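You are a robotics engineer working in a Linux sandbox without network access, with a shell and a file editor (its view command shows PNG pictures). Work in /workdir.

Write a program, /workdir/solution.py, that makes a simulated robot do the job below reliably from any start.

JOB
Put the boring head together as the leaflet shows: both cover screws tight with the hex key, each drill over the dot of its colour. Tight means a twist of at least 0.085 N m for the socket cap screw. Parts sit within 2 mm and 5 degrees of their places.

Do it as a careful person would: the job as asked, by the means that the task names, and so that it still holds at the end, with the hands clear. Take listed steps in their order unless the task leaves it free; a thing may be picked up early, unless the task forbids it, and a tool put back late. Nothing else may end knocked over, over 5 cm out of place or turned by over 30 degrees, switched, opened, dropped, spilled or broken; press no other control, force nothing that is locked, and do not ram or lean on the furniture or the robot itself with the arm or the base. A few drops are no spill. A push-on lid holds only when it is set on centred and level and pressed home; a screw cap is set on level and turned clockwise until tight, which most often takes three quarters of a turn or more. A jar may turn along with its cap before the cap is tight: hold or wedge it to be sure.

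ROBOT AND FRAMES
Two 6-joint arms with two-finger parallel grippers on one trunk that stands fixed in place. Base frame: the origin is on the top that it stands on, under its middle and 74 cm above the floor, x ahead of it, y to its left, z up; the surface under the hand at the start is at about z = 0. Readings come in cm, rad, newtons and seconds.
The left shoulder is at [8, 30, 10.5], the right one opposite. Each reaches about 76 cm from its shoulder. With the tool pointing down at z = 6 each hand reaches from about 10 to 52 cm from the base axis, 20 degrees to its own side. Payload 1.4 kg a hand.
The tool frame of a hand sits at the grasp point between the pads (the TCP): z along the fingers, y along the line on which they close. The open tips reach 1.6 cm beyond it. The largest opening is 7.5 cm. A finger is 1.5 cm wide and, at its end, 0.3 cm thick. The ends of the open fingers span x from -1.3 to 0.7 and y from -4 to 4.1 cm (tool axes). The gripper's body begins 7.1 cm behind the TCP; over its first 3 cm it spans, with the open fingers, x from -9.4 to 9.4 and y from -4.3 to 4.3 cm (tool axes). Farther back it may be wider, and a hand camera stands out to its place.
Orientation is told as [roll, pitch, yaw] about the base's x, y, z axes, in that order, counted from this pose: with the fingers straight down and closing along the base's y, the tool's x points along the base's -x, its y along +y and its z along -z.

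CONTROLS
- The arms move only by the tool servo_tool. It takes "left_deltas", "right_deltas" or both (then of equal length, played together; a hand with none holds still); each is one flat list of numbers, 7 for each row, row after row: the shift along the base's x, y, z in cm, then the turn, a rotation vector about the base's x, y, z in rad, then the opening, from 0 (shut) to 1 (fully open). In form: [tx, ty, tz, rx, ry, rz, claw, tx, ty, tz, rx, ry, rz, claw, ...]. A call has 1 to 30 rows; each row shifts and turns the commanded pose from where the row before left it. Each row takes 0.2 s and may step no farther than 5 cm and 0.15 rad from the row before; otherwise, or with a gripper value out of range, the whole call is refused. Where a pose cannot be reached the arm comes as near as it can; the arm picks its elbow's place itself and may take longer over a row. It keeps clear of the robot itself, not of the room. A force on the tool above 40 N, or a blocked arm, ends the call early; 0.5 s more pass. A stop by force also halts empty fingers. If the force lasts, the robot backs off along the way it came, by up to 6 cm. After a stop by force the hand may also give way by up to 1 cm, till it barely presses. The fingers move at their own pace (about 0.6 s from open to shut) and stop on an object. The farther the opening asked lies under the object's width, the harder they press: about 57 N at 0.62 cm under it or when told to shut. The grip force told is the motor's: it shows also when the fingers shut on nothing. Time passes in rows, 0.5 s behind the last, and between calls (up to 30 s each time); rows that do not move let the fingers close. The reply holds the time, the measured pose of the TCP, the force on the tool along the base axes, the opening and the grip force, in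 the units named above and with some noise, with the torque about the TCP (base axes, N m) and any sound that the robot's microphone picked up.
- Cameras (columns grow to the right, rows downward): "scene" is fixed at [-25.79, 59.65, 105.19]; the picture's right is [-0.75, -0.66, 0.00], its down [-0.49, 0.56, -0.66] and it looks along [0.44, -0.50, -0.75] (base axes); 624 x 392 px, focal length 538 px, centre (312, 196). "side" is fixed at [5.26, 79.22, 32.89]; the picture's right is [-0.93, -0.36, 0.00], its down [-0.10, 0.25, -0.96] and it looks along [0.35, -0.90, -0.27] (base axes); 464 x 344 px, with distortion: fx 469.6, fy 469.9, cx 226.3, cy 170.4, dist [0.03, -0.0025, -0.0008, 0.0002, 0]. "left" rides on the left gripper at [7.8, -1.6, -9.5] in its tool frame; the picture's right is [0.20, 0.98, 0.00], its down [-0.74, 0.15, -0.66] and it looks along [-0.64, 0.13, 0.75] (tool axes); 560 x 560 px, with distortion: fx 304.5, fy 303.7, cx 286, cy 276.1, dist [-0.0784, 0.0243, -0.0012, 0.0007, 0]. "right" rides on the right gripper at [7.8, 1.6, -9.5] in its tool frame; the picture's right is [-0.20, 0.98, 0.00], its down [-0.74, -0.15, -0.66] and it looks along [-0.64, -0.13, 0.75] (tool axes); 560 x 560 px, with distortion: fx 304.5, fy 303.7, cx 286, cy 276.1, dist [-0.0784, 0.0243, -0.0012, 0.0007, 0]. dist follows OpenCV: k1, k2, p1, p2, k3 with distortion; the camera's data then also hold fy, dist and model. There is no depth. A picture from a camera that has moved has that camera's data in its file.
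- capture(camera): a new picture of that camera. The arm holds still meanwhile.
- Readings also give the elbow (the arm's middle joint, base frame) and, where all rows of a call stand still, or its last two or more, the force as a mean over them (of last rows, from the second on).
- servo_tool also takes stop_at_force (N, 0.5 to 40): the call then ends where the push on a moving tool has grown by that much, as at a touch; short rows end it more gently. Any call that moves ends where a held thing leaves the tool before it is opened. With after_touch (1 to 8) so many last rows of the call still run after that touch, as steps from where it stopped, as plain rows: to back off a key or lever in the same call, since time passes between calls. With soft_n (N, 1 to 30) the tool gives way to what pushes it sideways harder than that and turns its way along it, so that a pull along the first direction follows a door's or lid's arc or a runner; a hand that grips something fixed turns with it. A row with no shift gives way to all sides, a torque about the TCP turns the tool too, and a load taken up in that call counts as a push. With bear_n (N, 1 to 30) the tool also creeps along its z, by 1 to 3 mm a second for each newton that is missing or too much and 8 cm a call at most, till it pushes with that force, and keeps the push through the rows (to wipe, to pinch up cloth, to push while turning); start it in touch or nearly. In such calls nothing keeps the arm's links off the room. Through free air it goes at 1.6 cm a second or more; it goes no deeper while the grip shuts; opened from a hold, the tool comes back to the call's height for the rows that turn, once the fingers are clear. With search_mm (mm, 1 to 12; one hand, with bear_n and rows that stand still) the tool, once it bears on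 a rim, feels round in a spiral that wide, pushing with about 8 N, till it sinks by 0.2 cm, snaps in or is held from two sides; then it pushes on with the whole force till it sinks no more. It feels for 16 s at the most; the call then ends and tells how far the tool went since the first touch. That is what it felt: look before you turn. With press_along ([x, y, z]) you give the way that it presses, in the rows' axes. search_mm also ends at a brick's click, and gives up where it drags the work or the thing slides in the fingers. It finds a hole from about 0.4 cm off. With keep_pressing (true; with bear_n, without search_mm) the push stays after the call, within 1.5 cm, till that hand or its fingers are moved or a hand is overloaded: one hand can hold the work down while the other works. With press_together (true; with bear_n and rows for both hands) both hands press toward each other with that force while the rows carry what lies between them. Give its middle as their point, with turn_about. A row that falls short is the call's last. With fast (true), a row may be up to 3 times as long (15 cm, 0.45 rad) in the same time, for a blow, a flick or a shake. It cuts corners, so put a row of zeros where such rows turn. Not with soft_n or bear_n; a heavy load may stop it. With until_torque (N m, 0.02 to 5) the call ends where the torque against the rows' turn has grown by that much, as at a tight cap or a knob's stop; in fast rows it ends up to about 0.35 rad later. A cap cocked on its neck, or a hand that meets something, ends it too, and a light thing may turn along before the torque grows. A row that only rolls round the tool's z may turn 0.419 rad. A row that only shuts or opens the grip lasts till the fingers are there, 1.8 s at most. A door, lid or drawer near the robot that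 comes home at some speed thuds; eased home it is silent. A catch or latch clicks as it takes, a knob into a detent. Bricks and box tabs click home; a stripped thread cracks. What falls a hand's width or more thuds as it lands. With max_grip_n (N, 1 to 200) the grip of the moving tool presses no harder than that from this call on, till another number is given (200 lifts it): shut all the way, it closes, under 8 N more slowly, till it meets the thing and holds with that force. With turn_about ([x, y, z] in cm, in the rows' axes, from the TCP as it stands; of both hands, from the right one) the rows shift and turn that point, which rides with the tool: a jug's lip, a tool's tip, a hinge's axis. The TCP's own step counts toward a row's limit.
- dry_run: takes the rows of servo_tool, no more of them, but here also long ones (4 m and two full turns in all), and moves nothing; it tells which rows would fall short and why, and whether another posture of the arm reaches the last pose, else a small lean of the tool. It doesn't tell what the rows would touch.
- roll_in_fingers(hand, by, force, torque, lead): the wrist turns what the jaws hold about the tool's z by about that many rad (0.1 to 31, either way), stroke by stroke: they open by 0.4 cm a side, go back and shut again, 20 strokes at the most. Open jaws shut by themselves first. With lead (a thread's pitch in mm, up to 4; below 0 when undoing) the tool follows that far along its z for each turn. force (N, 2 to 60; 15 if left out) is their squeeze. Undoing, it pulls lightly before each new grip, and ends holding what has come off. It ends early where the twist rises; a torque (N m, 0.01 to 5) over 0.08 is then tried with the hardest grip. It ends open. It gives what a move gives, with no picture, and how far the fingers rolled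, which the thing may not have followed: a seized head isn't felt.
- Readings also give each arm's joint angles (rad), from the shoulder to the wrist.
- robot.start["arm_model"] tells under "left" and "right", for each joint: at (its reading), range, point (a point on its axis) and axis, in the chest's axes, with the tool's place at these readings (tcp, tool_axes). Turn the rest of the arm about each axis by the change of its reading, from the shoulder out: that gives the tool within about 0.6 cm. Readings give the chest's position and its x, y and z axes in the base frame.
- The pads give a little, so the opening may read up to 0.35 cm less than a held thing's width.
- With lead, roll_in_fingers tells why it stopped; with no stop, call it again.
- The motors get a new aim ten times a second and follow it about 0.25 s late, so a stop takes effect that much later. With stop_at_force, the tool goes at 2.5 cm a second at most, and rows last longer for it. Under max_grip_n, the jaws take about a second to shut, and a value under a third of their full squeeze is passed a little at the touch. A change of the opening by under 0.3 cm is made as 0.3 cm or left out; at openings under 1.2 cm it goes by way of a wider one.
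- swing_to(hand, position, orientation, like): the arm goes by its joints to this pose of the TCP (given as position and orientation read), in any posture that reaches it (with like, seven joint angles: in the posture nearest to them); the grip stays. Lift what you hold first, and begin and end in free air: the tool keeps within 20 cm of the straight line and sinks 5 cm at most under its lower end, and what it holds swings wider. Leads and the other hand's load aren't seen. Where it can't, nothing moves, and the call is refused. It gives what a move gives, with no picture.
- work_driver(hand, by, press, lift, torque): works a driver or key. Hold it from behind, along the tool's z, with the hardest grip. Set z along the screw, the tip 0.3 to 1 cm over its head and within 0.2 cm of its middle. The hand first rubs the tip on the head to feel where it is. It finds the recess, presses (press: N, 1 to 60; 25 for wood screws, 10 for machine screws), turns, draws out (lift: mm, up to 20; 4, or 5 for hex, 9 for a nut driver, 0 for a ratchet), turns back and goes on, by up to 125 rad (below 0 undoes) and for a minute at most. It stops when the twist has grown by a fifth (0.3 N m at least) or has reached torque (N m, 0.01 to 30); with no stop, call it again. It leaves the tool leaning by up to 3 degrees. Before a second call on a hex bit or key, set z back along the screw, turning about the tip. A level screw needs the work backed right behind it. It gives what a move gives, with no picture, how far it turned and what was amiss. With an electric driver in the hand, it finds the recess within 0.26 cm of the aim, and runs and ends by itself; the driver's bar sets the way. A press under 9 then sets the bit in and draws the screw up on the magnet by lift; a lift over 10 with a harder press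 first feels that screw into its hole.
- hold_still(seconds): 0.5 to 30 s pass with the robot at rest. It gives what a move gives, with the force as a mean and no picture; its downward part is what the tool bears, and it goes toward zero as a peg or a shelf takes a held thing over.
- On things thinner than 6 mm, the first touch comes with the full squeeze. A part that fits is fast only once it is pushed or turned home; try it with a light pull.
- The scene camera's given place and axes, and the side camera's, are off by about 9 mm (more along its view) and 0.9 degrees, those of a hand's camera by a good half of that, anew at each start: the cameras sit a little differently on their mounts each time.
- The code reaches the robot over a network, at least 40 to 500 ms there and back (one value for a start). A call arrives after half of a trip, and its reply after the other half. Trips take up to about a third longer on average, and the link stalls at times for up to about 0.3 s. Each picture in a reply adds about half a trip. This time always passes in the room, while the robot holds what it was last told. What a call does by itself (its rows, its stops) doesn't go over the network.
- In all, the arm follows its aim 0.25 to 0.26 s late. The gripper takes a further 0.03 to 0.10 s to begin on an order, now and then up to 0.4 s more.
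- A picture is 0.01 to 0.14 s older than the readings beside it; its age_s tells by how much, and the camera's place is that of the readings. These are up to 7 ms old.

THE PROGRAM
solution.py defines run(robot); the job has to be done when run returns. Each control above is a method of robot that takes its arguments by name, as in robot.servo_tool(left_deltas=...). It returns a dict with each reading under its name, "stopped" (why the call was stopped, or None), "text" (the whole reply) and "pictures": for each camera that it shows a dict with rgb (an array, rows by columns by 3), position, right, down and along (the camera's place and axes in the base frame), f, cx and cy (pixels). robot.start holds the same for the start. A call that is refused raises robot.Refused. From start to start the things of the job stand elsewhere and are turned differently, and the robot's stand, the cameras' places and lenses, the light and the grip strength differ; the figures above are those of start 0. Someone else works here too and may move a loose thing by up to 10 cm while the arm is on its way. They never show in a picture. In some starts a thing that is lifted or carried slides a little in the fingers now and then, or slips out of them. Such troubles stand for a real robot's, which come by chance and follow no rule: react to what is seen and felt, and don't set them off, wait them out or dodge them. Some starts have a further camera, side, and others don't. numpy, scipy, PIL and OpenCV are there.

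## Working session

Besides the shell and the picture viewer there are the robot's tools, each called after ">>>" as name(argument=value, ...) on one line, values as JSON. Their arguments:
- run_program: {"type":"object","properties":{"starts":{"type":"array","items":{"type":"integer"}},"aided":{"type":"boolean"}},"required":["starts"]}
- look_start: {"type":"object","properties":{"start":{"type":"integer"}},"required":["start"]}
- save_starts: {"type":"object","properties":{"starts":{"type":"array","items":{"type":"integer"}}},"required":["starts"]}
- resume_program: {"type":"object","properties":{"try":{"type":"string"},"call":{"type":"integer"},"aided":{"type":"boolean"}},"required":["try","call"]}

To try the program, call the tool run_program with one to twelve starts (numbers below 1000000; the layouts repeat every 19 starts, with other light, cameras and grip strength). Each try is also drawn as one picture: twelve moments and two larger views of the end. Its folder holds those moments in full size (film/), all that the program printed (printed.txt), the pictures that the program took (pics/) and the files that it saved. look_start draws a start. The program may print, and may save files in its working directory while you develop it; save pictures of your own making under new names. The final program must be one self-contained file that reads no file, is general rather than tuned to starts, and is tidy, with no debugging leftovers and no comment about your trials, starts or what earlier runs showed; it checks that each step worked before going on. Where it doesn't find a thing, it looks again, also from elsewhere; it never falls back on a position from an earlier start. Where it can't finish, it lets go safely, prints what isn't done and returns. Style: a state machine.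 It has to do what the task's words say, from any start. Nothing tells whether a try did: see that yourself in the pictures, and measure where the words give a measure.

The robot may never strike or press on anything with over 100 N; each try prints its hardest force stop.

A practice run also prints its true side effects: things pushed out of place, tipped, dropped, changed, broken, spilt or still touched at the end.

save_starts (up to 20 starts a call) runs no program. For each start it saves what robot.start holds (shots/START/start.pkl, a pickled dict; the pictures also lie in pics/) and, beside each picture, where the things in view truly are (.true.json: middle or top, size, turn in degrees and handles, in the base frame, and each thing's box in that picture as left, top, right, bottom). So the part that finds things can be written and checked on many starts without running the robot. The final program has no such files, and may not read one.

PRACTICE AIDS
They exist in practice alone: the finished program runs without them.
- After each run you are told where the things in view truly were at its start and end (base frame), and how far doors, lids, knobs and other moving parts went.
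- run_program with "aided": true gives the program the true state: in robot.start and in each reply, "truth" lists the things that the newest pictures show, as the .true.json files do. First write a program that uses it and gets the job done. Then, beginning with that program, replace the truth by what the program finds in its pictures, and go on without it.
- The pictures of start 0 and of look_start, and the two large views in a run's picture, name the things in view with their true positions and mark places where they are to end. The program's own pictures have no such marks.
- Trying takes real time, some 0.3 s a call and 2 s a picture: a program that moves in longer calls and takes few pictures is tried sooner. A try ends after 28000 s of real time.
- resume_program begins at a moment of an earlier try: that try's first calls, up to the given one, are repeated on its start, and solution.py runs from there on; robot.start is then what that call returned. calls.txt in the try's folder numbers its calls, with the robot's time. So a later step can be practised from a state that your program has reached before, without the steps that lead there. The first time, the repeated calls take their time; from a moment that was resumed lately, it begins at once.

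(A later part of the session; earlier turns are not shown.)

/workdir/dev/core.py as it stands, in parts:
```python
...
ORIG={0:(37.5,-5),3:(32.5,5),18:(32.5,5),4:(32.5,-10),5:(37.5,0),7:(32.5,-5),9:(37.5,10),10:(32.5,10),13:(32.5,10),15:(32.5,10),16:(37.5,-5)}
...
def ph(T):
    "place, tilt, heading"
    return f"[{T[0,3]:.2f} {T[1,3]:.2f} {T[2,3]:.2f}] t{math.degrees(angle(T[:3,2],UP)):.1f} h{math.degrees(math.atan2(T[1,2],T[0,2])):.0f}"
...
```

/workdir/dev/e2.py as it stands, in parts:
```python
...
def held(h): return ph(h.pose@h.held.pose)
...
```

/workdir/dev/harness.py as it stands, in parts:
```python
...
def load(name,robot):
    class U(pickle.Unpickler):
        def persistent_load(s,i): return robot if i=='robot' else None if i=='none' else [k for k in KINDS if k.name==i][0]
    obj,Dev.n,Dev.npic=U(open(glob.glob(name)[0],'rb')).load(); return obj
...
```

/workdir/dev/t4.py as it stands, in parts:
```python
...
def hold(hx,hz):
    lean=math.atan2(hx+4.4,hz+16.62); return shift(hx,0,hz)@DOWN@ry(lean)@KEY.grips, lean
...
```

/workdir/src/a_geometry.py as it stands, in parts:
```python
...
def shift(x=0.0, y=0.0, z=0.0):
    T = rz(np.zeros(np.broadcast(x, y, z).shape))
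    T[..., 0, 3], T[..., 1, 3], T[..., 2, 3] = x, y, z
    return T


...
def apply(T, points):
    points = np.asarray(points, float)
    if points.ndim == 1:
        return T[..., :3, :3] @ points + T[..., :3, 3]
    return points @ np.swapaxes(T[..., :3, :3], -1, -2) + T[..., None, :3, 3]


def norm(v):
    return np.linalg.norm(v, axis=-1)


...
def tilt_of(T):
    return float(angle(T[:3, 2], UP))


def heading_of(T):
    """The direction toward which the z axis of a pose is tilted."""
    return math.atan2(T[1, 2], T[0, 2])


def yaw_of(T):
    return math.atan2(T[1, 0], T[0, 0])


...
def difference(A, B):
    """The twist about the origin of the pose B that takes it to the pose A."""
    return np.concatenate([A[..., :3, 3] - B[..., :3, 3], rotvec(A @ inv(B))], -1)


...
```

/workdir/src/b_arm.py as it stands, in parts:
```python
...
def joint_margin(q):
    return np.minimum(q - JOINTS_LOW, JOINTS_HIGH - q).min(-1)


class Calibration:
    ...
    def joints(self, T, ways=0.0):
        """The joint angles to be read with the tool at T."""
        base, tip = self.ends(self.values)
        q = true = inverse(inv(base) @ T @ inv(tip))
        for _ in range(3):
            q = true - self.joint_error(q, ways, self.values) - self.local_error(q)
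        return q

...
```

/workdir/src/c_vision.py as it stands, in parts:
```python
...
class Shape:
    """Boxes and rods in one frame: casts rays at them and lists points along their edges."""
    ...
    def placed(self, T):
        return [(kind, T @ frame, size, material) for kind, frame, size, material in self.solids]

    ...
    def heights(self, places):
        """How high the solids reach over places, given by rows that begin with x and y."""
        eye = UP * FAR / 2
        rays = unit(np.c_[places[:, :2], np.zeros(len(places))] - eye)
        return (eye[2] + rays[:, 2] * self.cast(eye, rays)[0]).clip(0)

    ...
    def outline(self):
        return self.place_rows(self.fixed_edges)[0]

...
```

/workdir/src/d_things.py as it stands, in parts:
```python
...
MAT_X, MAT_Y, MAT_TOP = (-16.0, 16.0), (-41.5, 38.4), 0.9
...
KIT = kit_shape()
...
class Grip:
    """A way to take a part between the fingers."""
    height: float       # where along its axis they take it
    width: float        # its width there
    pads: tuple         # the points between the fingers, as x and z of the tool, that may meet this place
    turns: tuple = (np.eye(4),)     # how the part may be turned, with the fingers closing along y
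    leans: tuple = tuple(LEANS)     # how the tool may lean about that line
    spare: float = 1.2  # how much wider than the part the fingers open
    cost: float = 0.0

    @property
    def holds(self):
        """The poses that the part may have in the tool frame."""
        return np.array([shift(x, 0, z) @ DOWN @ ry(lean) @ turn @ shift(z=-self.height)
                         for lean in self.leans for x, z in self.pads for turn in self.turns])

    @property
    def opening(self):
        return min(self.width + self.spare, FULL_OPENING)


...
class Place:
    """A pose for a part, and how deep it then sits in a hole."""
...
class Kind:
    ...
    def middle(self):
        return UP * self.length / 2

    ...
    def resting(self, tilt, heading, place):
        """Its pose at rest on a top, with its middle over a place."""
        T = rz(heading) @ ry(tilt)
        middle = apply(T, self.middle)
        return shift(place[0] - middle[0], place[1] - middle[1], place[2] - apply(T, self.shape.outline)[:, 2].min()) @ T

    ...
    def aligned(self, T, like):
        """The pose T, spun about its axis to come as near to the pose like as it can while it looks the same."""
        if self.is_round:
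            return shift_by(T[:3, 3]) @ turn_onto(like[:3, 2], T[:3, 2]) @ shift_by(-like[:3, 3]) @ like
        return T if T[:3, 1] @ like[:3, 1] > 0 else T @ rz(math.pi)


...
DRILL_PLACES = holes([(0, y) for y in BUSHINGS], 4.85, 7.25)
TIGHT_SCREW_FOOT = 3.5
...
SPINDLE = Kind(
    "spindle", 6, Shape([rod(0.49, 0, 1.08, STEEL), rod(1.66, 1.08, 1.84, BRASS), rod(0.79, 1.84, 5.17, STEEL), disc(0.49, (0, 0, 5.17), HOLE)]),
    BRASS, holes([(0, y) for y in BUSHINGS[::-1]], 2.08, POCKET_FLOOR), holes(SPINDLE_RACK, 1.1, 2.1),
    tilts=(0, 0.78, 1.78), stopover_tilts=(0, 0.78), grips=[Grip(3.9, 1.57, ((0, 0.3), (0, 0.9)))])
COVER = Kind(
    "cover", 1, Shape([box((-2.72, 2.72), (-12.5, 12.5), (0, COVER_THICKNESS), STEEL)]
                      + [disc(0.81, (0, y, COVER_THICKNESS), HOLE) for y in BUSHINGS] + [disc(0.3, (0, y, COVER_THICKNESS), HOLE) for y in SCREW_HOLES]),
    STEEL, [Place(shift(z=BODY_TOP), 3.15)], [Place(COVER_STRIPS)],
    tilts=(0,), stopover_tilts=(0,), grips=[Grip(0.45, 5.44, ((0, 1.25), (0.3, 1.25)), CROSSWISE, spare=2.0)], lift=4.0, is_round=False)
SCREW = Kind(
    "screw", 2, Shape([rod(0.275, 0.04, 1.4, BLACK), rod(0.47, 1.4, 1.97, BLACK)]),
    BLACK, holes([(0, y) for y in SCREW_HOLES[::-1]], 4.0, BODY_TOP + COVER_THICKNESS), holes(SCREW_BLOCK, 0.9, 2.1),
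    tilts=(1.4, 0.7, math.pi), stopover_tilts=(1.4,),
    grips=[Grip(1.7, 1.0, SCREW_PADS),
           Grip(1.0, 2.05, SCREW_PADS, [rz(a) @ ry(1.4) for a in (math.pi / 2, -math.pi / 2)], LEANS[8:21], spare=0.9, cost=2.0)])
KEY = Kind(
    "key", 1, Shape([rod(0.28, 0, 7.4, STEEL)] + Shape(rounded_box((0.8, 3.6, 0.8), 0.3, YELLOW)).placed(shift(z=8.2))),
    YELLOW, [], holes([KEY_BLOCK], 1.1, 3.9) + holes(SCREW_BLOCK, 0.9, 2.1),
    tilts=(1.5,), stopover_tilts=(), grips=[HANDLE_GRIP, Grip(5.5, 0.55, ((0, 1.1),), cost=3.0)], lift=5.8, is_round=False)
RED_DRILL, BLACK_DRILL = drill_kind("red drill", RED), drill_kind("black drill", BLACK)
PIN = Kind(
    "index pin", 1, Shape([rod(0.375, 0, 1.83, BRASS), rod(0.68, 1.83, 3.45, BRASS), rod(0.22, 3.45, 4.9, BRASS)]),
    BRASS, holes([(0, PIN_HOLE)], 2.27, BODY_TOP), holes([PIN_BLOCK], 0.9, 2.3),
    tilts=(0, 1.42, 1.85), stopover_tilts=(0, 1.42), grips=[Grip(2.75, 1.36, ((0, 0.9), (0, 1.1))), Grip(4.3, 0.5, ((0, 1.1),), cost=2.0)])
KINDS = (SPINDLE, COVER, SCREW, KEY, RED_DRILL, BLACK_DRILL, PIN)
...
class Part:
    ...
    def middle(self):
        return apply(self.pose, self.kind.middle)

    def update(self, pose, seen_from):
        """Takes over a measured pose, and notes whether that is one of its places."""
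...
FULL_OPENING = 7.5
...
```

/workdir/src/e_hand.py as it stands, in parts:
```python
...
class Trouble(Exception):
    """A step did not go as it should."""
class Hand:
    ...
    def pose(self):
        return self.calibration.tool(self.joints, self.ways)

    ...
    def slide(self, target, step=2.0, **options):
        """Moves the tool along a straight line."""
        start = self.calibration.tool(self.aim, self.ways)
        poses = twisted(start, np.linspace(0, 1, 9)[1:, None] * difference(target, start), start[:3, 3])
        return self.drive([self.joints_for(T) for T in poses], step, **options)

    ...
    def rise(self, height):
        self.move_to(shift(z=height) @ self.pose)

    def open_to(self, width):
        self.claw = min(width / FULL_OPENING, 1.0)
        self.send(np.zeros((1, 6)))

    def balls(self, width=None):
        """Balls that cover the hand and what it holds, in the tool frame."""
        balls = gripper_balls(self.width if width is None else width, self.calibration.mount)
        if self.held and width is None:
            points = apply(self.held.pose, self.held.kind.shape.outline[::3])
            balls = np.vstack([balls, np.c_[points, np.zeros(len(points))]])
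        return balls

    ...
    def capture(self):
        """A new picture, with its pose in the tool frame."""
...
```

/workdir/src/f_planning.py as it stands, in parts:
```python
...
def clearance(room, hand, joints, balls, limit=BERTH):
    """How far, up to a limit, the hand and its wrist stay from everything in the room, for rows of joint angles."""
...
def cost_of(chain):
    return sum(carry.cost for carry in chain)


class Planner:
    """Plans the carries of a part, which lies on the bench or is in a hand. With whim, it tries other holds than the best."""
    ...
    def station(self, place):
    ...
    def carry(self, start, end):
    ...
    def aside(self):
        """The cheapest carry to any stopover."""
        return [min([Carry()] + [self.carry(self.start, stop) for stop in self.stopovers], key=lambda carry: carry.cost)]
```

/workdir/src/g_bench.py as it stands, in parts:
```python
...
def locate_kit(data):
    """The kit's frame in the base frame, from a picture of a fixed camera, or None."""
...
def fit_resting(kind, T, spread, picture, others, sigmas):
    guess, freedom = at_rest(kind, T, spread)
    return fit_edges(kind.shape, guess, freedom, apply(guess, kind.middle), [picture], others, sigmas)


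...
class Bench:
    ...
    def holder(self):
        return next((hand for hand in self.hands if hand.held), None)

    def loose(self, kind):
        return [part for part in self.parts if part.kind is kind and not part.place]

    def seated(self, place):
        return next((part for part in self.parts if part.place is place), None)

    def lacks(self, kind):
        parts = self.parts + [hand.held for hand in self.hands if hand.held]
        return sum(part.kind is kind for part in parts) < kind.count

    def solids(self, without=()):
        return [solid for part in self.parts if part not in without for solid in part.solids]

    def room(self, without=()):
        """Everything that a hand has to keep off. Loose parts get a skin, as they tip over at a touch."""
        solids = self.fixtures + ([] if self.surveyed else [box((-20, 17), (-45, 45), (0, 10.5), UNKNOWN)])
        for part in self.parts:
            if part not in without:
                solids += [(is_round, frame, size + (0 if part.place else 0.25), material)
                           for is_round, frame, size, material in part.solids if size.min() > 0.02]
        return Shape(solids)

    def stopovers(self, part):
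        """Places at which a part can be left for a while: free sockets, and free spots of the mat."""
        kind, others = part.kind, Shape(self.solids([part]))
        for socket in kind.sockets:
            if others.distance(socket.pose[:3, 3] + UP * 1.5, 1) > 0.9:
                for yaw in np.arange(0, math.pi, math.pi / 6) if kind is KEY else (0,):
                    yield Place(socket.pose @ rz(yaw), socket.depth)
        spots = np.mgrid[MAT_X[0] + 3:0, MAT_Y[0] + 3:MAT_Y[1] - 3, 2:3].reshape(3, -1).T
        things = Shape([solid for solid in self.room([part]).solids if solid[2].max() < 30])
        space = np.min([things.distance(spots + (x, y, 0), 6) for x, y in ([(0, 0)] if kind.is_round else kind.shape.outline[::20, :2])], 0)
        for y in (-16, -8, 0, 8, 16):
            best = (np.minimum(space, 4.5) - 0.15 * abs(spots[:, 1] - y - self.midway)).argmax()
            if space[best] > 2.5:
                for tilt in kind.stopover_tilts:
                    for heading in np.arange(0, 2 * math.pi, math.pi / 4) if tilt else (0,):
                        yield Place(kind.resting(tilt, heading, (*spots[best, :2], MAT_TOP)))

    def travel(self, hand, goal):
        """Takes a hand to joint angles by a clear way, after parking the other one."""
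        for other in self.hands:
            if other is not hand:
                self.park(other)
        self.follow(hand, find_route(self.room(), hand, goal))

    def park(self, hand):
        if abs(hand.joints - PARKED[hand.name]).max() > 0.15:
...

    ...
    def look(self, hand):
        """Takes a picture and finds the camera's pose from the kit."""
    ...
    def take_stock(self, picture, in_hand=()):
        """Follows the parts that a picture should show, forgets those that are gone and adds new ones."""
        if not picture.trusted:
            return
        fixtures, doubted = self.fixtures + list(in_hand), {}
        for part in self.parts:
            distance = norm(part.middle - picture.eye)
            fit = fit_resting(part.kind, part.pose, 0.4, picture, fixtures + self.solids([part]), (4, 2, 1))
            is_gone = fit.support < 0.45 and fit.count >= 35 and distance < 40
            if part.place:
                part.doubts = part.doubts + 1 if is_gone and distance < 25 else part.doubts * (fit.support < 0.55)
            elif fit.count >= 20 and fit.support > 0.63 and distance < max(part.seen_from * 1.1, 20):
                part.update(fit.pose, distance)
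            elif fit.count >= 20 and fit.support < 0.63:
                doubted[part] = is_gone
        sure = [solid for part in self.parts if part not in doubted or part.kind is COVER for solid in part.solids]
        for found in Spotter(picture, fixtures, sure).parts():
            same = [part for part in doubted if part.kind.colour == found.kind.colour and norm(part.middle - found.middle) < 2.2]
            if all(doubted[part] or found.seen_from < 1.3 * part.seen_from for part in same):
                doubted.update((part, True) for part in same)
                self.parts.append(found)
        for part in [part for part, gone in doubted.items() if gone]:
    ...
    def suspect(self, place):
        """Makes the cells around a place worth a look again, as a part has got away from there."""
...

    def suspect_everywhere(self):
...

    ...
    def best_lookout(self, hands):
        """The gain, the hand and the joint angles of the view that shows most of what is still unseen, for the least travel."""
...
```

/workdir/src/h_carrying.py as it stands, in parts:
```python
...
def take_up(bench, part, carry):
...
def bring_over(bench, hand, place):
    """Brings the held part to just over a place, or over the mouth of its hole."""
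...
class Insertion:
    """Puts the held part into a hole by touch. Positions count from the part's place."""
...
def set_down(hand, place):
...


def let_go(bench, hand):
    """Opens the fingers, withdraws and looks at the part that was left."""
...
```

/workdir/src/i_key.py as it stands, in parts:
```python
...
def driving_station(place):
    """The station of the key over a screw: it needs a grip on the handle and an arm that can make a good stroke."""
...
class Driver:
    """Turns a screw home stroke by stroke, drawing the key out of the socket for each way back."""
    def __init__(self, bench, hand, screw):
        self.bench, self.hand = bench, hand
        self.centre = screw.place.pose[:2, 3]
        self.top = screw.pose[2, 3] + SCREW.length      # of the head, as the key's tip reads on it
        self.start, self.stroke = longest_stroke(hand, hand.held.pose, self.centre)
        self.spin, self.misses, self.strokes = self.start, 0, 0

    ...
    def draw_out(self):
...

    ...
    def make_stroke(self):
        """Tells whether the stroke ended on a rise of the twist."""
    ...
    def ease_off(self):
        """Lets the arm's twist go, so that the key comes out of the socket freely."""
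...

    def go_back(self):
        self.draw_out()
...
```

```bash
cd /workdir && cat > src/j_job.py <<'E'
# ---------------------------------------------------------------------------
# The job: a state machine
# ---------------------------------------------------------------------------

SURVEY_LOOKS = 20       # at most, before the work begins
LOOKS_AFTER_LOSS = 6    # for a part that has got away, while there is other work to do
MOST_LOOKS = 45         # for a part that a step needs
MOST_SETBACKS = 14      # in one step


class State(Enum):
    LOCATE = auto()
    CHOOSE = auto()
    SEARCH = auto()
    TAKE = auto()
    CARRY = auto()
    INSERT = auto()
    RELEASE = auto()
    APPROACH = auto()
    STROKE = auto()
    PULL_TIGHT = auto()
    RECOVER = auto()
    DUMP = auto()
    GIVE_UP = auto()
    FINISH = auto()
    DONE = auto()


@dataclass(frozen=True)
class Step:
    kind: Kind
    place: Place
    drives: bool = False

    def __str__(self):
        where = f"at y = {self.place.pose[1, 3]:.1f} cm in the head"
        if self.kind is KEY:
            return f"tighten the screw {where}" if self.drives else "put the key back into its block"
        return f"put a {self.kind.name} into its place {where}"


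class Job:
    def __init__(self, robot):
        self.robot, self.bench, self.key_home = robot, None, None
        self.step, self.part, self.carry, self.driver = None, None, None, None
        self.hand, self.when_held = None, State.CARRY
        self.looks = 0          # since the last part was taken
        self.setbacks = 0       # in this step
        self.fumbles = 0        # with the part that is held
        self.given_up = False

    def run(self):
        state = State.LOCATE
        while state is not State.DONE:
            try:
                state = getattr(self, state.name.lower())()
            except (Trouble, self.robot.Refused) as trouble:
                print(f"Setback: {trouble}.")
                self.setbacks += 1
                state = State.RECOVER

    def open_steps(self):
        """What is still to be done, in the leaflet's order."""
        bench = self.bench
        steps = [Step(kind, place) for kind in (SPINDLE, COVER, SCREW) for place in kind.places if not bench.seated(place)]
        steps += [Step(KEY, place, drives=True) for place in SCREW.places if not (bench.seated(place) and bench.seated(place).tight)]
        steps += [Step(RED_DRILL if redness > 0 else BLACK_DRILL, place) for place, redness in zip(DRILL_PLACES, bench.redness)
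                  if not bench.seated(place)]
        steps += [Step(PIN, place) for place in PIN.places if not bench.seated(place)]
        gaps = [difference(key.pose, KEY.aligned(self.key_home.pose, key.pose)) for key in bench.loose(KEY) if self.key_home]
        if self.key_home and not any(norm(gap[:3]) < 0.5 and norm(gap[3:]) < 0.3 for gap in gaps):
            steps.append(Step(KEY, self.key_home))
        return steps

    def planner(self, part, without=(), keep_clear=None):
        stopovers = [place for place in self.bench.stopovers(part) if keep_clear is None or norm(place.pose[:2, 3] - keep_clear[:2]) > 7]
        return Planner(self.bench.room([part, *without]), self.bench.hands, part, stopovers, 0.3 * max(self.setbacks - 1, 0))

    def plan(self, part, step, without=()):
        planner = self.planner(part, without)
        return planner.to(driving_station(step.place) if step.drives else planner.station(step.place))

    def begin(self, part, chain, drives=False):
        self.part, self.carry, self.hand = part, chain[0], chain[0].hand
        self.when_held = State.APPROACH if drives and len(chain) == 1 else State.CARRY
        return self.when_held if self.hand.held else State.TAKE

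    def locate(self):
        """Finds the kit in the pictures of the fixed cameras; if need be again, with the hands out of the way."""
        pictures, cameras = self.robot.start["pictures"], [name for name in ("scene", "side") if name in self.robot.start["pictures"]]
        for _ in range(4):
            for name in cameras:
                kit = locate_kit(pictures[name])
                if kit is not None:
                    self.bench = Bench(self.robot, kit)
                    self.hand = self.bench.hands[0]
                    self.hand.open_to(FULL_OPENING)
                    return State.CHOOSE
            self.robot.servo_tool(left_deltas=[-2, 3, 1, 0, 0, 0, 1] * 2, right_deltas=[-2, -3, 1, 0, 0, 0, 1] * 2)
            pictures = {name: self.robot.capture(camera=name)["pictures"][name] for name in cameras}
        print("Not done: nothing of the job, as the kit was not found.")
        return State.DONE

    def choose(self):
        """Decides what to do next from what is known of the bench."""
        bench = self.bench
        is_lacking = any(bench.lacks(kind) for kind in KINDS)
        if not bench.surveyed:
            if self.looks < SURVEY_LOOKS and (is_lacking or not all(hand.is_calibrated for hand in bench.hands)):
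                return State.SEARCH
            bench.surveyed = True
        if self.key_home is None and bench.loose(KEY):
            self.key_home = Place(KEY.sockets[0].pose @ rz(yaw_of(bench.loose(KEY)[0].pose)), KEY.sockets[0].depth)
        steps = [step for step in self.open_steps() if not self.given_up or step.place is self.key_home]
        if not steps:
            return State.DUMP if bench.holder else State.FINISH
        if steps[0] != self.step:
            self.step, self.setbacks = steps[0], 0
        if bench.holder:
            return self.choose_for_held(bench.holder.held, steps)
        if not bench.loose(self.step.kind):
            return State.SEARCH if self.looks < MOST_LOOKS else State.GIVE_UP
        if is_lacking and self.looks < LOOKS_AFTER_LOSS and bench.unseen.sum() > 10:
            return State.SEARCH
        return self.choose_part()

    def choose_for_held(self, part, steps):
        """A held part goes on to its place if its turn has come and it sits well in the fingers, and else aside."""
        step = next((step for step in steps if step.kind is part.kind and (step == self.step or step.place is self.key_home)), None)
        if step and self.fumbles < 2:
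            chain = self.plan(part, step)
            if cost_of(chain) < math.inf:
                return self.begin(part, chain, step.drives)
        chain = self.planner(part).aside()
        return self.begin(part, chain) if self.fumbles < 4 and cost_of(chain) < math.inf else State.DUMP

    def choose_part(self):
        """Picks the part for the step, or one that is in the way."""
        bench, step = self.bench, self.step
        for other in bench.in_the_way(step.kind, step.place):
            chain = self.plan(other, step) if other.kind is step.kind else self.planner(other, keep_clear=other.middle).aside()
            if cost_of(chain) < math.inf:
                return self.begin(other, chain, step.drives and other.kind is KEY)
        parts, plans = sorted(bench.loose(step.kind), key=lambda part: norm(part.middle - step.place.pose[:3, 3])), []
        for part in parts:
            plans.append((part, self.plan(part, step)))
            if cost_of(plans[-1][1]) < CARRY_COST + 2:
                break
        part, chain = min(plans, key=lambda plan: cost_of(plan[1]))
        if cost_of(chain) < math.inf:
            return self.begin(part, chain, step.drives)
        for part in parts:
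            near = [other for other in bench.parts if other is not part and not other.place and norm(other.middle - part.middle) < 12]
            for other in sorted(near, key=lambda other: norm(other.middle - part.middle)):
                chain = self.planner(other, keep_clear=part.middle).aside()
                if cost_of(chain) < math.inf and cost_of(self.plan(part, step, near)) < math.inf:
                    return self.begin(other, chain)
            part.seen_from = math.inf
            bench.suspect(part.middle)
        print(f"Setback: there is no way to take a {step.kind.name} to its place.")
        self.setbacks += 1
        return State.SEARCH if self.setbacks < MOST_SETBACKS else State.GIVE_UP

    def search(self):
        bench = self.bench
        self.looks += 1
        if bench.unseen.sum() < 5:
            bench.suspect_everywhere()
        hands = [hand for hand in bench.hands if not hand.is_calibrated]
        _, self.hand, joints = bench.best_lookout(hands if hands and self.looks > 8 else bench.hands)
        self.hand.open_to(FULL_OPENING)
        bench.travel(self.hand, joints)
        bench.take_stock(bench.look(self.hand))
        return State.CHOOSE

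    def take(self):
        self.looks = self.fumbles = 0
        take_up(self.bench, self.part, self.carry)
        if self.when_held is State.CARRY:
            planner = self.planner(self.hand.held)
            self.carry = planner.carry(planner.start, planner.station(self.carry.put))
        return self.when_held if self.carry.cost < math.inf else State.CHOOSE

    def carry_over(self):
        bring_over(self.bench, self.hand, self.carry.put)
        return State.INSERT

    def insert(self):
        if self.carry.put.depth:
            Insertion(self.bench, self.hand, self.carry.put).run()
        else:
            set_down(self.hand, self.carry.put)
        return State.RELEASE

    def release(self):
        """Whether the part sits where it should is seen in the picture taken here: a step stays open until it does."""
        let_go(self.bench, self.hand)
        self.setbacks += 0.5
        return State.CHOOSE if self.setbacks < MOST_SETBACKS else State.GIVE_UP

    def approach(self):
        self.driver = Driver(self.bench, self.hand, self.bench.seated(self.step.place))
        self.driver.approach()
        return State.STROKE

    def stroke(self):
        if self.driver.misses > 15 or self.driver.strokes > 30:
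            raise Trouble("the key does not drive the screw home")
        if self.driver.make_stroke():
            return State.PULL_TIGHT
        self.driver.go_back()
        return State.STROKE

    def pull_tight(self):
        is_tight = self.driver.pull_tight()
        self.driver.ease_off()
        if not is_tight:
            self.driver.go_back()
            return State.STROKE
        self.driver.check_seated()
        self.fumbles = 0
        return State.CHOOSE

    def recover(self):
        """Gets the hand clear, finds out whether it still holds its part, and looks at what is there now."""
        bench, hand = self.bench, self.hand
        if self.setbacks >= MOST_SETBACKS:
            return State.GIVE_UP
        if hand.has_lost_hold:
            bench.suspect((hand.pose @ hand.held.pose)[:3, 3])
            hand.held, self.looks = None, 0
        self.fumbles += 1
        for _ in range(3):
            if clearance(bench.room(), hand, hand.joints[None], hand.balls())[0] < BERTH / 2:
                hand.rise(2.5)
        if hand.held:
            hand.open_to(0)
            bench.take_stock(bench.look(hand), hand.held.kind.shape.placed(hand.pose @ hand.held.pose))
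        else:
            hand.open_to(max(hand.width, 3.5))
            bench.take_stock(bench.look(hand))
        return State.CHOOSE

    def dump(self):
        lay_down(self.bench, self.bench.holder)
        self.looks = 0
        return State.CHOOSE

    def give_up(self):
        """Leaves the assembly as it is; what remains is to put down what is held and to return the key."""
        if self.given_up:
            return State.FINISH
        self.given_up, self.setbacks, self.looks = True, 0, 0
        return State.RECOVER

    def finish(self):
        for hand in self.bench.hands:
            try:
                if hand.held:
                    lay_down(self.bench, hand)
                self.bench.park(hand)
            except (Trouble, self.robot.Refused) as trouble:
                print(f"Not done: clear the {hand.name} hand, as {trouble}.")
        steps = self.open_steps()
        print("\n".join(f"Not done: {step}." for step in steps) or "The boring head is put together.")
        return State.DONE


def run(robot):
    Job(robot).run()
E
python - <<'E'
p='/workdir/src/j_job.py'; s=open(p).read()
s=s.replace("    CARRY = auto()\n","    BRING = auto()\n").replace("State.CARRY","State.BRING").replace("def carry_over(self)","def bring(self)")
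open(p,'w').write(s)

p='/workdir/src/e_hand.py'; s=open(p).read()
s=s.replace('''    @property
    def has_lost_hold(self):''','''    @property
    def is_calibrated(self):
        return len(self.calibration.sights) >= 3

    @property
    def has_lost_hold(self):''')
open(p,'w').write(s)

p='/workdir/src/g_bench.py'; s=open(p).read()
s=s.replace('''    def solids(self, without=()):''','''    def is_fast(self, part):
        """Whether a seated part is kept in its place by its thread or by later parts."""
        later = {SPINDLE: COVER, COVER: SCREW}.get(part.kind)
        return part.tight or (part.place and any(other.kind is later and other.place for other in self.parts))

    def in_the_way(self, kind, place):
        """The loose parts that lie where a part has to go down into a place."""
        points = apply(shift(z=np.linspace(0, place.depth + 1, 5)) @ place.pose, kind.shape.outline)
        return [part for part in self.parts if not part.place and Shape(part.solids).distance(points, 1).min() < 0.15]

    def solids(self, without=()):''')
s=s.replace('''        for part in self.parts:
            distance = norm(part.middle - picture.eye)
''','''        for part in [part for part in self.parts if not self.is_fast(part)]:
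            distance = norm(part.middle - picture.eye)
''')
s=s.replace('''part.doubts * (fit.support < 0.55)
''','''part.doubts * (fit.support < 0.55)
                if part.doubts >= 3:
                    part.place, doubted[part] = None, False
''')
s=s.replace('''        spots = np.mgrid[MAT_X[0] + 3:0, MAT_Y[0] + 3:MAT_Y[1] - 3, 2:3].reshape(3, -1).T
        things = Shape([solid for solid in self.room([part]).solids if solid[2].max() < 30])
        space = np.min([things.distance(spots + (x, y, 0), 6) for x, y in ([(0, 0)] if kind.is_round else kind.shape.outline[::20, :2])], 0)
        for y in (-16, -8, 0, 8, 16):
            best = (np.minimum(space, 4.5) - 0.15 * abs(spots[:, 1] - y - self.midway)).argmax()
            if space[best] > 2.5:
                for tilt in kind.stopover_tilts:
                    for heading in np.arange(0, 2 * math.pi, math.pi / 4) if tilt else (0,):
                        yield Place(kind.resting(tilt, heading, (*spots[best, :2], MAT_TOP)))
''','''        for spot, space in self.free_spots(part, self.midway + np.array([-16, -8, 0, 8, 16])):
            for tilt in kind.stopover_tilts * (space > 2.5):
                for heading in np.arange(0, 2 * math.pi, math.pi / 4) if tilt else (0,):
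                    yield Place(kind.resting(tilt, heading, spot))

    def free_spots(self, part, ys):
        """For each y, a spot near it on the near half of the mat that has room for a part, and how much room that is."""
        spots = np.mgrid[MAT_X[0] + 3:0, MAT_Y[0] + 3:MAT_Y[1] - 3, 2:3].reshape(3, -1).T
        things = Shape([solid for solid in self.room([part]).solids if solid[2].max() < 30])
        space = things.distance(spots, 8)
        for y in ys:
            best = (np.minimum(space, 4.5 if part.kind.is_round else 8) - 0.15 * abs(spots[:, 1] - y)).argmax()
            yield (*spots[best, :2], MAT_TOP), float(space[best])
''')
open(p,'w').write(s)

p='/workdir/src/d_things.py'; s=open(p).read()
s=s.replace("tilts=(0,), stopover_tilts=(0,), grips=[Grip(0.45","tilts=(0,), stopover_tilts=(), grips=[Grip(0.45")
open(p,'w').write(s)

p='/workdir/src/h_carrying.py'; s=open(p).read()
s=s.rstrip()+'''


def lay_down(bench, hand):
    """Lowers a part, however it sits in the fingers, till it meets a free spot of the mat, and lets go of it there."""
    kind = hand.held.kind
    spot, _ = next(bench.free_spots(hand.held, [bench.midway + (14 if hand.name == "left" else -14)]))
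    over = shift(*spot[:2], MAT_TOP + kind.length + 4) @ rz(math.pi / 2 * (kind is COVER)) @ DOWN
    options = hand.calibration.joints(over @ rz(np.array([0, math.pi])))
    bench.travel(hand, options[joint_margin(options).argmax()])
    over = hand.pose
    for depth in np.arange(0.5, over[2, 3] - MAT_TOP - 1.8, 0.5):
        if hand.slide(shift(z=-depth) @ over, touching=True) or hand.pose[2, 3] > over[2, 3] - depth + 0.3:
            break
    hand.held = None
    hand.open_to(FULL_OPENING if kind is COVER else hand.grip.opening + 1.5)
    hand.rise(kind.lift)
    bench.suspect(over[:3, 3])
    bench.take_stock(bench.look(hand))


'''
open(p,'w').write(s)

p='/workdir/src/i_key.py'; s=open(p).read()
s=s.replace("        self.bench, self.hand = bench, hand\n","        self.bench, self.hand, self.screw = bench, hand, screw\n")
s=s.rstrip()+'''

    def check_seated(self):
        """Lifts the key off and makes sure that the screw's head does not stand proud of the cover."""
        hand, screw = self.hand, self.screw
        self.draw_out()
        hand.rise(1.5)
        picture = self.bench.look(hand)
        others = self.bench.fixtures + self.bench.solids([screw]) + KEY.shape.placed(hand.pose @ hand.held.pose)
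        screw.pose = shift(*screw.place.pose[:2, 3], TIGHT_SCREW_FOOT)
        fit = fit_resting(SCREW, screw.pose, 0.1, picture, others, (4, 2, 1))
        if fit.support > 0.63 and fit.pose[2, 3] > TIGHT_SCREW_FOOT + 0.2:
            screw.pose = fit.pose
            raise Trouble("the screw is stiff before it is home")
        screw.tight = True


'''
open(p,'w').write(s)
E
cat > /workdir/dev/plan0.py <<'E'
from harness import *
import json
NAMES={'geared spindle':SPINDLE,'socket cap screw':SCREW,'red dowel drill':RED_DRILL,'black dowel drill':BLACK_DRILL,'brass index pin':PIN,'yellow t-handle hex key':KEY,'gear cover plate':COVER}
def truth_parts(things,org):
    out=[]
    for t in things:
        k=NAMES.get(t['name'])
        if k is None: continue
        c=np.array(t['centre'])-(*org,0)
        if k is COVER: T=shift(*c)@rz(math.radians(t['yaw']+90))@shift(z=-0.4)
        elif k is KEY: T=shift(*c)@rz(math.radians(t['yaw']+90))@shift(z=-4.5)
        else: T=shift(*c)@rz(math.radians(t['yaw']))@ry(math.radians(t['tilt']))@shift(z=-k.length/2)
        out.append(Part(k,T))
    return out
def layout(n):
    s=pickle.load(open(f'/workdir/shots/{n}/start.pkl','rb'))
    class R: start=s
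    org=ORIG.get(n%19,(37.5,5)); b=Bench(R,shift(*org)); b.surveyed=True; things={}
    for f in glob.glob(f'/workdir/shots/{n}/pics/*.true.json'):
        for t in json.load(open(f))['things']: things[(t['name'],tuple(t['centre']))]=t
    b.parts=truth_parts(things.values(),org)
    if not any(p.kind is KEY for p in b.parts): b.parts.append(Part(KEY,KEY.sockets[0].pose))
    for p in b.parts:
        if p.kind is SCREW and tilt_of(p.pose)>1: p.pose=SCREW.resting(1.428,heading_of(p.pose),(*p.middle[:2],KIT.heights(p.middle[None])[0]))
    return b
def desc(chain):
    if cost_of(chain)==math.inf: return 'NONE'
    return ' > '.join(f"{c.hand.name[0]} g{c.grip.height} lean{math.degrees(math.atan2(c.hold[0,2],-c.hold[2,2])):.0f} c{c.cost-CARRY_COST:.1f} @{ph(c.put.pose)}" for c in chain)
if __name__=='__main__':
  for n in map(int,sys.argv[1:]):
    b=layout(n); print('LAYOUT',n,ORIG.get(n,(37.5,5)),[k.name for k in KINDS if b.lacks(k)]); t=time.time()
    b.redness=np.array([1,-1,1,-1,1,-1.]); j=Job(None); j.bench=b; j.looks=100
    def begin(part,chain,drives=False,o=j.begin):
        if len(chain)>1 or cost_of(chain)>CARRY_COST+2 or part.kind is not j.step.kind or part.kind is KEY: print('  ',f'{time.time()-t:.0f}s',j.step.kind.name,':',part.kind.name,ph(part.pose),desc(chain))
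        return o(part,chain,drives)
    j.begin=begin
    for it in range(60):
        s=j.choose()
        if s in (State.SEARCH,State.GIVE_UP):
            print('   STUCK',j.step,[ph(p.pose) for p in b.loose(j.step.kind)])
            if j.step.kind is KEY: break
            c=b.loose(j.step.kind)
            if c: b.parts.remove(c[0])
            p=Part(j.step.kind,j.step.place.pose); p.update(p.pose,10); b.parts.append(p); continue
        if s in (State.FINISH,State.DUMP): print('  ',s); break
        h=j.hand
        if s is State.TAKE: b.parts.remove(j.part); h.held=Part(j.part.kind,j.carry.hold); h.grip=j.carry.grip
        if j.when_held is State.APPROACH: b.seated(j.step.place).tight=True; continue
        p=Part(h.held.kind,j.carry.put.pose); p.update(p.pose,10); b.parts.append(p); h.held=None
    print(f'  {time.time()-t:.0f}s')
E
cd /workdir/dev && (python plan0.py 0 1 2 3 4 5 6 7 8 > /tmp/pa.txt 2>&1 & python plan0.py 9 10 11 12 13 14 15 16 17 18 > /tmp/pb.txt 2>&1; wait); cat /tmp/pa.txt /tmp/pb.txt | cut -c1-260 | grep -v ": key" 
```

```text
LAYOUT 0 (37.5, -5) ['screw']
   STUCK put a screw into its place at y = 11.2 cm in the head []
   State.FINISH
  4s
LAYOUT 1 (37.5, 5) []
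   5s screw : screw [-4.04 -18.60 1.18] t81.8 h125 l g1.7 lean38 c3.7 @[0.00 -11.20 4.00] t0.0 h0
   7s screw : screw [-12.69 27.34 1.18] t81.8 h137 l g1.7 lean38 c4.0 @[0.00 11.20 4.00] t0.0 h0
   State.FINISH
  10s
LAYOUT 2 (37.5, 5) []
   3s screw : screw [-13.33 23.33 1.18] t81.8 h88 l g1.7 lean75 c1.7 @[-12.31 -13.19 1.16] t80.2 h135 > r g1.7 lean-60 c3.0 @[0.00 -11.20 4.00] t0.0 h0
   4s screw : screw [-12.31 -13.19 1.16] t80.2 h135 r g1.7 lean-60 c3.0 @[0.00 -11.20 4.00] t0.0 h0
   7s screw : screw [10.83 -21.20 1.18] t81.8 h-6 r g1.7 lean-98 c2.0 @[-13.00 -22.47 1.16] t80.2 h90 > r g1.7 lean-60 c3.2 @[0.00 11.20 4.00] t0.0 h0
   8s screw : screw [-13.00 -22.47 1.16] t80.2 h90 r g1.7 lean-60 c3.2 @[0.00 11.20 4.00] t0.0 h0
   State.FINISH
  11s
LAYOUT 3 (32.5, 5) []
   6s screw : screw [-13.14 -3.39 1.18] t81.8 h-141 r g1.7 lean38 c3.8 @[0.00 -11.20 4.00] t0.0 h0
   9s screw : screw [-13.37 -1.99 1.18] t81.8 h54 l g1.7 lean45 c4.1 @[0.00 11.20 4.00] t0.0 h0
   State.FINISH
  12s
LAYOUT 4 (32.5, -10) []
   6s screw : screw [-7.94 22.79 1.18] t81.8 h133 l g1.7 lean45 c5.0 @[0.00 -11.20 4.00] t0.0 h0
   8s screw : screw [-7.13 6.92 1.18] t81.8 h-70 r g1.7 lean83 c1.4 @[-12.31 12.19 1.16] t80.2 h-135 > l g1.7 lean-60 c3.1 @[0.00 11.20 4.00] t0.0 h0
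   9s screw : screw [-12.31 12.19 1.16] t80.2 h-135 l g1.7 lean-60 c3.1 @[0.00 11.20 4.00] t0.0 h0
   State.FINISH
  10s
LAYOUT 5 (37.5, 0) []
   4s screw : screw [-9.30 -1.14 1.18] t81.8 h-145 r g1.7 lean45 c4.0 @[0.00 -11.20 4.00] t0.0 h0
   9s screw : index pin [-6.10 -17.60 0.95] t0.0 h0 r g2.75 lean0 c0.0 @[-13.00 -12.50 0.90] t0.0 h0
   11s screw : screw [-2.06 -18.26 1.18] t81.8 h-131 r g1.7 lean83 c1.5 @[-7.31 -13.19 1.16] t80.2 h135 > r g1.7 lean-60 c3.3 @[0.00 11.20 4.00] t0.0 h0
   11s screw : screw [-7.31 -13.19 1.16] t80.2 h135 r g1.7 lean-60 c3.3 @[0.00 11.20 4.00] t0.0 h0
   State.FINISH
  14s
LAYOUT 6 (37.5, 5) []
   4s screw : screw [-6.33 -11.57 1.18] t81.8 h-178 l g1.7 lean38 c4.0 @[0.00 -11.20 4.00] t0.0 h0
   6s screw : screw [-0.27 -19.81 1.18] t81.8 h-163 r g1.0 lean-0 c4.3 @[-12.31 -13.19 1.16] t80.2 h135 > r g1.7 lean-60 c3.2 @[0.00 11.20 4.00] t0.0 h0
   6s screw : screw [-12.31 -13.19 1.16] t80.2 h135 r g1.7 lean-60 c3.2 @[0.00 11.20 4.00] t0.0 h0
   State.FINISH
  9s
LAYOUT 7 (32.5, -5) ['screw']
   2s screw : screw [9.39 -20.64 1.18] t81.8 h-51 r g1.7 lean98 c3.7 @[-12.31 -13.19 1.16] t80.2 h135 > r g1.7 lean-60 c3.1 @[0.00 -11.20 4.00] t0.0 h0
   3s screw : screw [-12.31 -13.19 1.16] t80.2 h135 r g1.7 lean-60 c3.1 @[0.00 -11.20 4.00] t0.0 h0
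   STUCK put a screw into its place at y = 11.2 cm in the head []
   State.FINISH
  4s
LAYOUT 8 (37.5, 5) ['screw']
   STUCK put a screw into its place at y = -11.2 cm in the head []
   STUCK put a screw into its place at y = 11.2 cm in the head []
   State.FINISH
  4s
LAYOUT 9 (37.5, 10) []
   6s screw : screw [-9.77 15.34 1.18] t81.8 h-74 r g1.7 lean45 c4.4 @[0.00 -11.20 4.00] t0.0 h0
   8s screw : screw [-7.83 -2.12 1.18] t81.8 h32 l g1.7 lean83 c1.7 @[-12.31 12.19 1.16] t80.2 h-135 > l g1.7 lean-60 c3.0 @[0.00 11.20 4.00] t0.0 h0
   8s screw : screw [-12.31 12.19 1.16] t80.2 h-135 l g1.7 lean-60 c3.0 @[0.00 11.20 4.00] t0.0 h0
   State.FINISH
  11s
LAYOUT 10 (32.5, 10) ['screw']
   3s screw : screw [-6.30 32.91 1.18] t81.8 h114 l g1.7 lean-82 c1.5 @[-13.00 12.47 1.16] t80.2 h-90 > l g1.7 lean-60 c3.0 @[0.00 -11.20 4.00] t0.0 h0
   4s screw : screw [-13.00 12.47 1.16] t80.2 h-90 l g1.7 lean-60 c3.0 @[0.00 -11.20 4.00] t0.0 h0
   STUCK put a screw into its place at y = 11.2 cm in the head []
   State.FINISH
  7s
LAYOUT 11 (37.5, 5) []
   6s screw : screw [-5.74 -10.39 1.18] t81.8 h-141 r g1.7 lean30 c3.7 @[0.00 -11.20 4.00] t0.0 h0
   8s screw : screw [-13.42 25.89 1.18] t81.8 h155 l g1.7 lean45 c3.9 @[0.00 11.20 4.00] t0.0 h0
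   State.FINISH
  11s
LAYOUT 12 (37.5, 5) ['screw']
   STUCK put a screw into its place at y = -11.2 cm in the head []
   STUCK put a screw into its place at y = 11.2 cm in the head []
   State.FINISH
  4s
LAYOUT 13 (32.5, 10) []
   2s spindle : spindle [2.35 42.55 1.84] t102.0 h22 l g3.9 lean-105 c2.4 @[-14.29 -11.21 1.30] t44.7 h-45 > l g3.9 lean-45 c0.8 @[0.00 8.00 2.08] t0.0 h0
   5s screw : screw [-13.14 9.97 1.18] t81.8 h-82 r g1.7 lean38 c3.7 @[0.00 -11.20 4.00] t0.0 h0
   8s screw : index pin [14.00 -24.40 0.95] t0.0 h0 l g4.3 lean-52 c5.2 @[-11.29 13.21 1.30] t81.4 h-135
   12s screw : screw [11.12 -19.91 1.18] t81.8 h-37 r g1.7 lean-98 c2.2 @[-13.00 -19.47 1.16] t80.2 h90 > l g1.7 lean38 c3.4 @[0.00 11.20 4.00] t0.0 h0
   12s screw : screw [-13.00 -19.47 1.16] t80.2 h90 l g1.7 lean38 c3.4 @[0.00 11.20 4.00] t0.0 h0
   18s index pin : index pin [-11.29 13.21 1.30] t81.4 h-135 l g2.75 lean-45 c3.6 @[0.00 -14.40 2.27] t0.0 h0
   State.FINISH
  18s
LAYOUT 14 (37.5, 5) []
   6s screw : screw [-6.67 -22.72 1.18] t81.8 h148 l g1.7 lean30 c3.7 @[0.00 -11.20 4.00] t0.0 h0
   8s screw : screw [-12.03 18.45 1.18] t81.8 h177 l g1.7 lean45 c3.9 @[0.00 11.20 4.00] t0.0 h0
   State.FINISH
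  11s
LAYOUT 15 (32.5, 10) []
   6s screw : screw [-16.57 -2.69 0.27] t81.8 h163 r g1.7 lean45 c5.0 @[0.00 -11.20 4.00] t0.0 h0
   8s screw : screw [5.88 -15.47 1.18] t81.8 h95 r g1.7 lean-90 c1.7 @[-13.00 -27.47 1.16] t80.2 h90 > r g1.7 lean-60 c3.2 @[0.00 11.20 4.00] t0.0 h0
   8s screw : screw [-13.00 -27.47 1.16] t80.2 h90 r g1.7 lean-60 c3.2 @[0.00 11.20 4.00] t0.0 h0
   State.FINISH
  11s
LAYOUT 16 (37.5, -5) []
   5s screw : screw [-6.55 -20.59 1.18] t81.8 h-124 r g1.7 lean45 c4.3 @[0.00 -11.20 4.00] t0.0 h0
   8s screw : screw [-12.60 1.53 1.18] t81.8 h128 l g1.7 lean38 c3.6 @[0.00 11.20 4.00] t0.0 h0
   State.FINISH
  10s
LAYOUT 17 (37.5, 5) ['screw']
   STUCK put a screw into its place at y = -11.2 cm in the head []
   STUCK put a screw into its place at y = 11.2 cm in the head []
   State.FINISH
  4s
LAYOUT 18 (32.5, 5) ['screw', 'black drill']
   STUCK put a screw into its place at y = -11.2 cm in the head []
   STUCK put a screw into its place at y = 11.2 cm in the head []
   STUCK put a black drill into its place at y = -8.0 cm in the head []
   State.FINISH
  4s
```

```bash
cd /workdir/dev && cat /tmp/pa.txt /tmp/pb.txt | grep -E "LAYOUT|: key" | sed -E 's/ t0.0 h0//g; s/\.00//g' | cut -c1-200 | head -64
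```

```text
LAYOUT 0 (37.5, -5) ['screw']
   1s key : key [10.50 -27 1.10] r g8.2 lean-11 c1.1 @[0 -11.20 4]
   2s key : key [0.13 0 5.54] t168.5 h180 r g8.2 lean-11 c0.1 @[-10 5.50 0.90] > l g8.2 lean-11 c0.1 @[0 11.20 4]
   2s key : key [-10 5.50 0.90] l g8.2 lean-11 c0.1 @[0 11.20 4]
   2s red drill : key [0.13 0 5.54] t168.5 h180 l g8.2 lean-11 c0.1 @[-10 5.50 0.90] > r g8.2 lean-11 c1.2 @[10.50 -27 1.10]
   4s key : key [-10 5.50 0.90] r g8.2 lean-11 c1.2 @[10.50 -27 1.10]
LAYOUT 1 (37.5, 5) []
   8s key : key [10.50 -27 1.10] r g8.2 lean-11 c1.0 @[0 -11.20 4]
   8s key : key [0.13 0 5.54] t168.5 h180 r g8.2 lean-11 c0.1 @[-10 1 0.90] > l g8.2 lean-11 c0.1 @[0 11.20 4]
   8s key : key [-10 1 0.90] l g8.2 lean-11 c0.1 @[0 11.20 4]
   9s red drill : key [0.13 0 5.54] t168.5 h180 l g8.2 lean-11 c0.1 @[-10 1 0.90] > r g8.2 lean-11 c1.1 @[10.50 -27 1.10]
   10s key : key [-10 1 0.90] r g8.2 lean-11 c1.1 @[10.50 -27 1.10]
LAYOUT 2 (37.5, 5) []
   5s screw : key [10.50 -27 1.10] r g8.2 lean-11 c1.1 @[-10 1 0.90]
   8s key : key [-10 1 0.90] r g8.2 lean-11 c0.1 @[0 -11.20 4]
   8s key : key [0.13 0 5.54] t168.5 h180 r g8.2 lean-11 c0.1 @[-10 1 0.90] > l g8.2 lean-11 c0.1 @[0 11.20 4]
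   8s key : key [-10 1 0.90] l g8.2 lean-11 c0.1 @[0 11.20 4]
   9s red drill : key [0.13 0 5.54] t168.5 h180 l g8.2 lean-11 c0.1 @[-10 1 0.90] > r g8.2 lean-11 c1.1 @[10.50 -27 1.10]
   11s key : key [-10 1 0.90] r g8.2 lean-11 c1.1 @[10.50 -27 1.10]
LAYOUT 3 (32.5, 5) []
   9s key : key [10.50 -27 1.10] r g8.2 lean-11 c0.4 @[0 -11.20 4]
   9s key : key [0.13 0 5.54] t168.5 h180 r g8.2 lean-11 c0.1 @[-10 1 0.90] > l g8.2 lean-11 c0.1 @[0 11.20 4]
   9s key : key [-10 1 0.90] l g8.2 lean-11 c0.1 @[0 11.20 4]
   10s red drill : key [0.13 0 5.54] t168.5 h180 l g8.2 lean-11 c0.1 @[-10 1 0.90] > r g8.2 lean-11 c0.5 @[10.50 -27 1.10]
   12s key : key [-10 1 0.90] r g8.2 lean-11 c0.5 @[10.50 -27 1.10]
LAYOUT 4 (32.5, -10) []
   9s key : key [10.50 -27 1.10] r g8.2 lean-11 c0.4 @[0 -11.20 4]
   9s key : key [0.13 0 5.54] t168.5 h180 r g8.2 lean-11 c0.0 @[0 11.20 4]
   9s red drill : key [0.13 0 5.54] t168.5 h180 r g8.2 lean-11 c0.4 @[10.50 -27 1.10]
LAYOUT 5 (37.5, 0) []
   11s key : key [10.50 -27 1.10] r g8.2 lean-11 c1.1 @[0 -11.20 4]
   12s key : key [0.13 0 5.54] t168.5 h180 r g8.2 lean-11 c0.1 @[-10 1 0.90] > l g8.2 lean-11 c0.1 @[0 11.20 4]
   12s key : key [-10 1 0.90] l g8.2 lean-11 c0.1 @[0 11.20 4]
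   12s red drill : key [0.13 0 5.54] t168.5 h180 l g8.2 lean-11 c0.1 @[-10 1 0.90] > r g8.2 lean-11 c1.2 @[10.50 -27 1.10]
   14s key : key [-10 1 0.90] r g8.2 lean-11 c1.2 @[10.50 -27 1.10]
LAYOUT 6 (37.5, 5) []
   6s key : key [10.50 -27 1.10] r g8.2 lean-11 c1.0 @[0 -11.20 4]
   6s key : key [0.13 0 5.54] t168.5 h180 r g8.2 lean-11 c0.1 @[-10 1 0.90] > l g8.2 lean-11 c0.1 @[0 11.20 4]
   6s key : key [-10 1 0.90] l g8.2 lean-11 c0.1 @[0 11.20 4]
   7s red drill : key [0.13 0 5.54] t168.5 h180 l g8.2 lean-11 c0.1 @[-10 1 0.90] > r g8.2 lean-11 c1.1 @[10.50 -27 1.10]
   9s key : key [-10 1 0.90] r g8.2 lean-11 c1.1 @[10.50 -27 1.10]
LAYOUT 7 (32.5, -5) ['screw']
   3s key : key [10.50 -27 1.10] r g8.2 lean-11 c0.6 @[0 -11.20 4]
   3s key : key [0.13 0 5.54] t168.5 h180 r g8.2 lean-11 c2.0 @[0 11.20 4]
   3s red drill : key [0.13 0 5.54] t168.5 h180 r g8.2 lean-11 c0.6 @[10.50 -27 1.10]
LAYOUT 8 (37.5, 5) ['screw']
   1s key : key [10.50 -27 1.10] r g8.2 lean-11 c1.0 @[0 -11.20 4]
   2s key : key [0.13 0 5.54] t168.5 h180 r g8.2 lean-11 c0.1 @[-10 1 0.90] > l g8.2 lean-11 c0.1 @[0 11.20 4]
   2s key : key [-10 1 0.90] l g8.2 lean-11 c0.1 @[0 11.20 4]
   2s red drill : key [0.13 0 5.54] t168.5 h180 l g8.2 lean-11 c0.1 @[-10 1 0.90] > r g8.2 lean-11 c1.1 @[10.50 -27 1.10]
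   4s key : key [-10 1 0.90] r g8.2 lean-11 c1.1 @[10.50 -27 1.10]
LAYOUT 9 (37.5, 10) []
   8s key : key [10.50 -27 1.10] r g8.2 lean-11 c3.0 @[0 -11.20 4]
   8s key : key [0.13 0 5.54] t168.5 h180 r g8.2 lean-11 c0.4 @[-10 1 0.90] > l g8.2 lean-11 c0.3 @[0 11.20 4]
   8s key : key [-10 1 0.90] l g8.2 lean-11 c0.3 @[0 11.20 4]
   9s red drill : key [0.13 0 5.54] t168.5 h180 l g8.2 lean-11 c0.3 @[-10 1 0.90] > r g8.2 lean-11 c1.4 @[10.50 -27 1.10]
   11s key : key [-10 1 0.90] r g8.2 lean-11 c1.4 @[10.50 -27 1.10]
LAYOUT 10 (32.5, 10) ['screw']
   4s key : key [10.50 -27 1.10] r g8.2 lean-11 c0.4 @[0 -11.20 4]
   4s key : key [0.13 0 5.54] t168.5 h180 r g8.2 lean-11 c0.1 @[-10 1 0.90] > l g8.2 lean-11 c0.1 @[0 11.20 4]
   4s key : key [-10 1 0.90] l g8.2 lean-11 c0.1 @[0 11.20 4]
   5s red drill : key [0.13 0 5.54] t168.5 h180 l g8.2 lean-11 c0.1 @[-10 1 0.90] > r g8.2 lean-11 c0.4 @[10.50 -27 1.10]
   7s key : key [-10 1 0.90] r g8.2 lean-11 c0.4 @[10.50 -27 1.10]
LAYOUT 11 (37.5, 5) []
```

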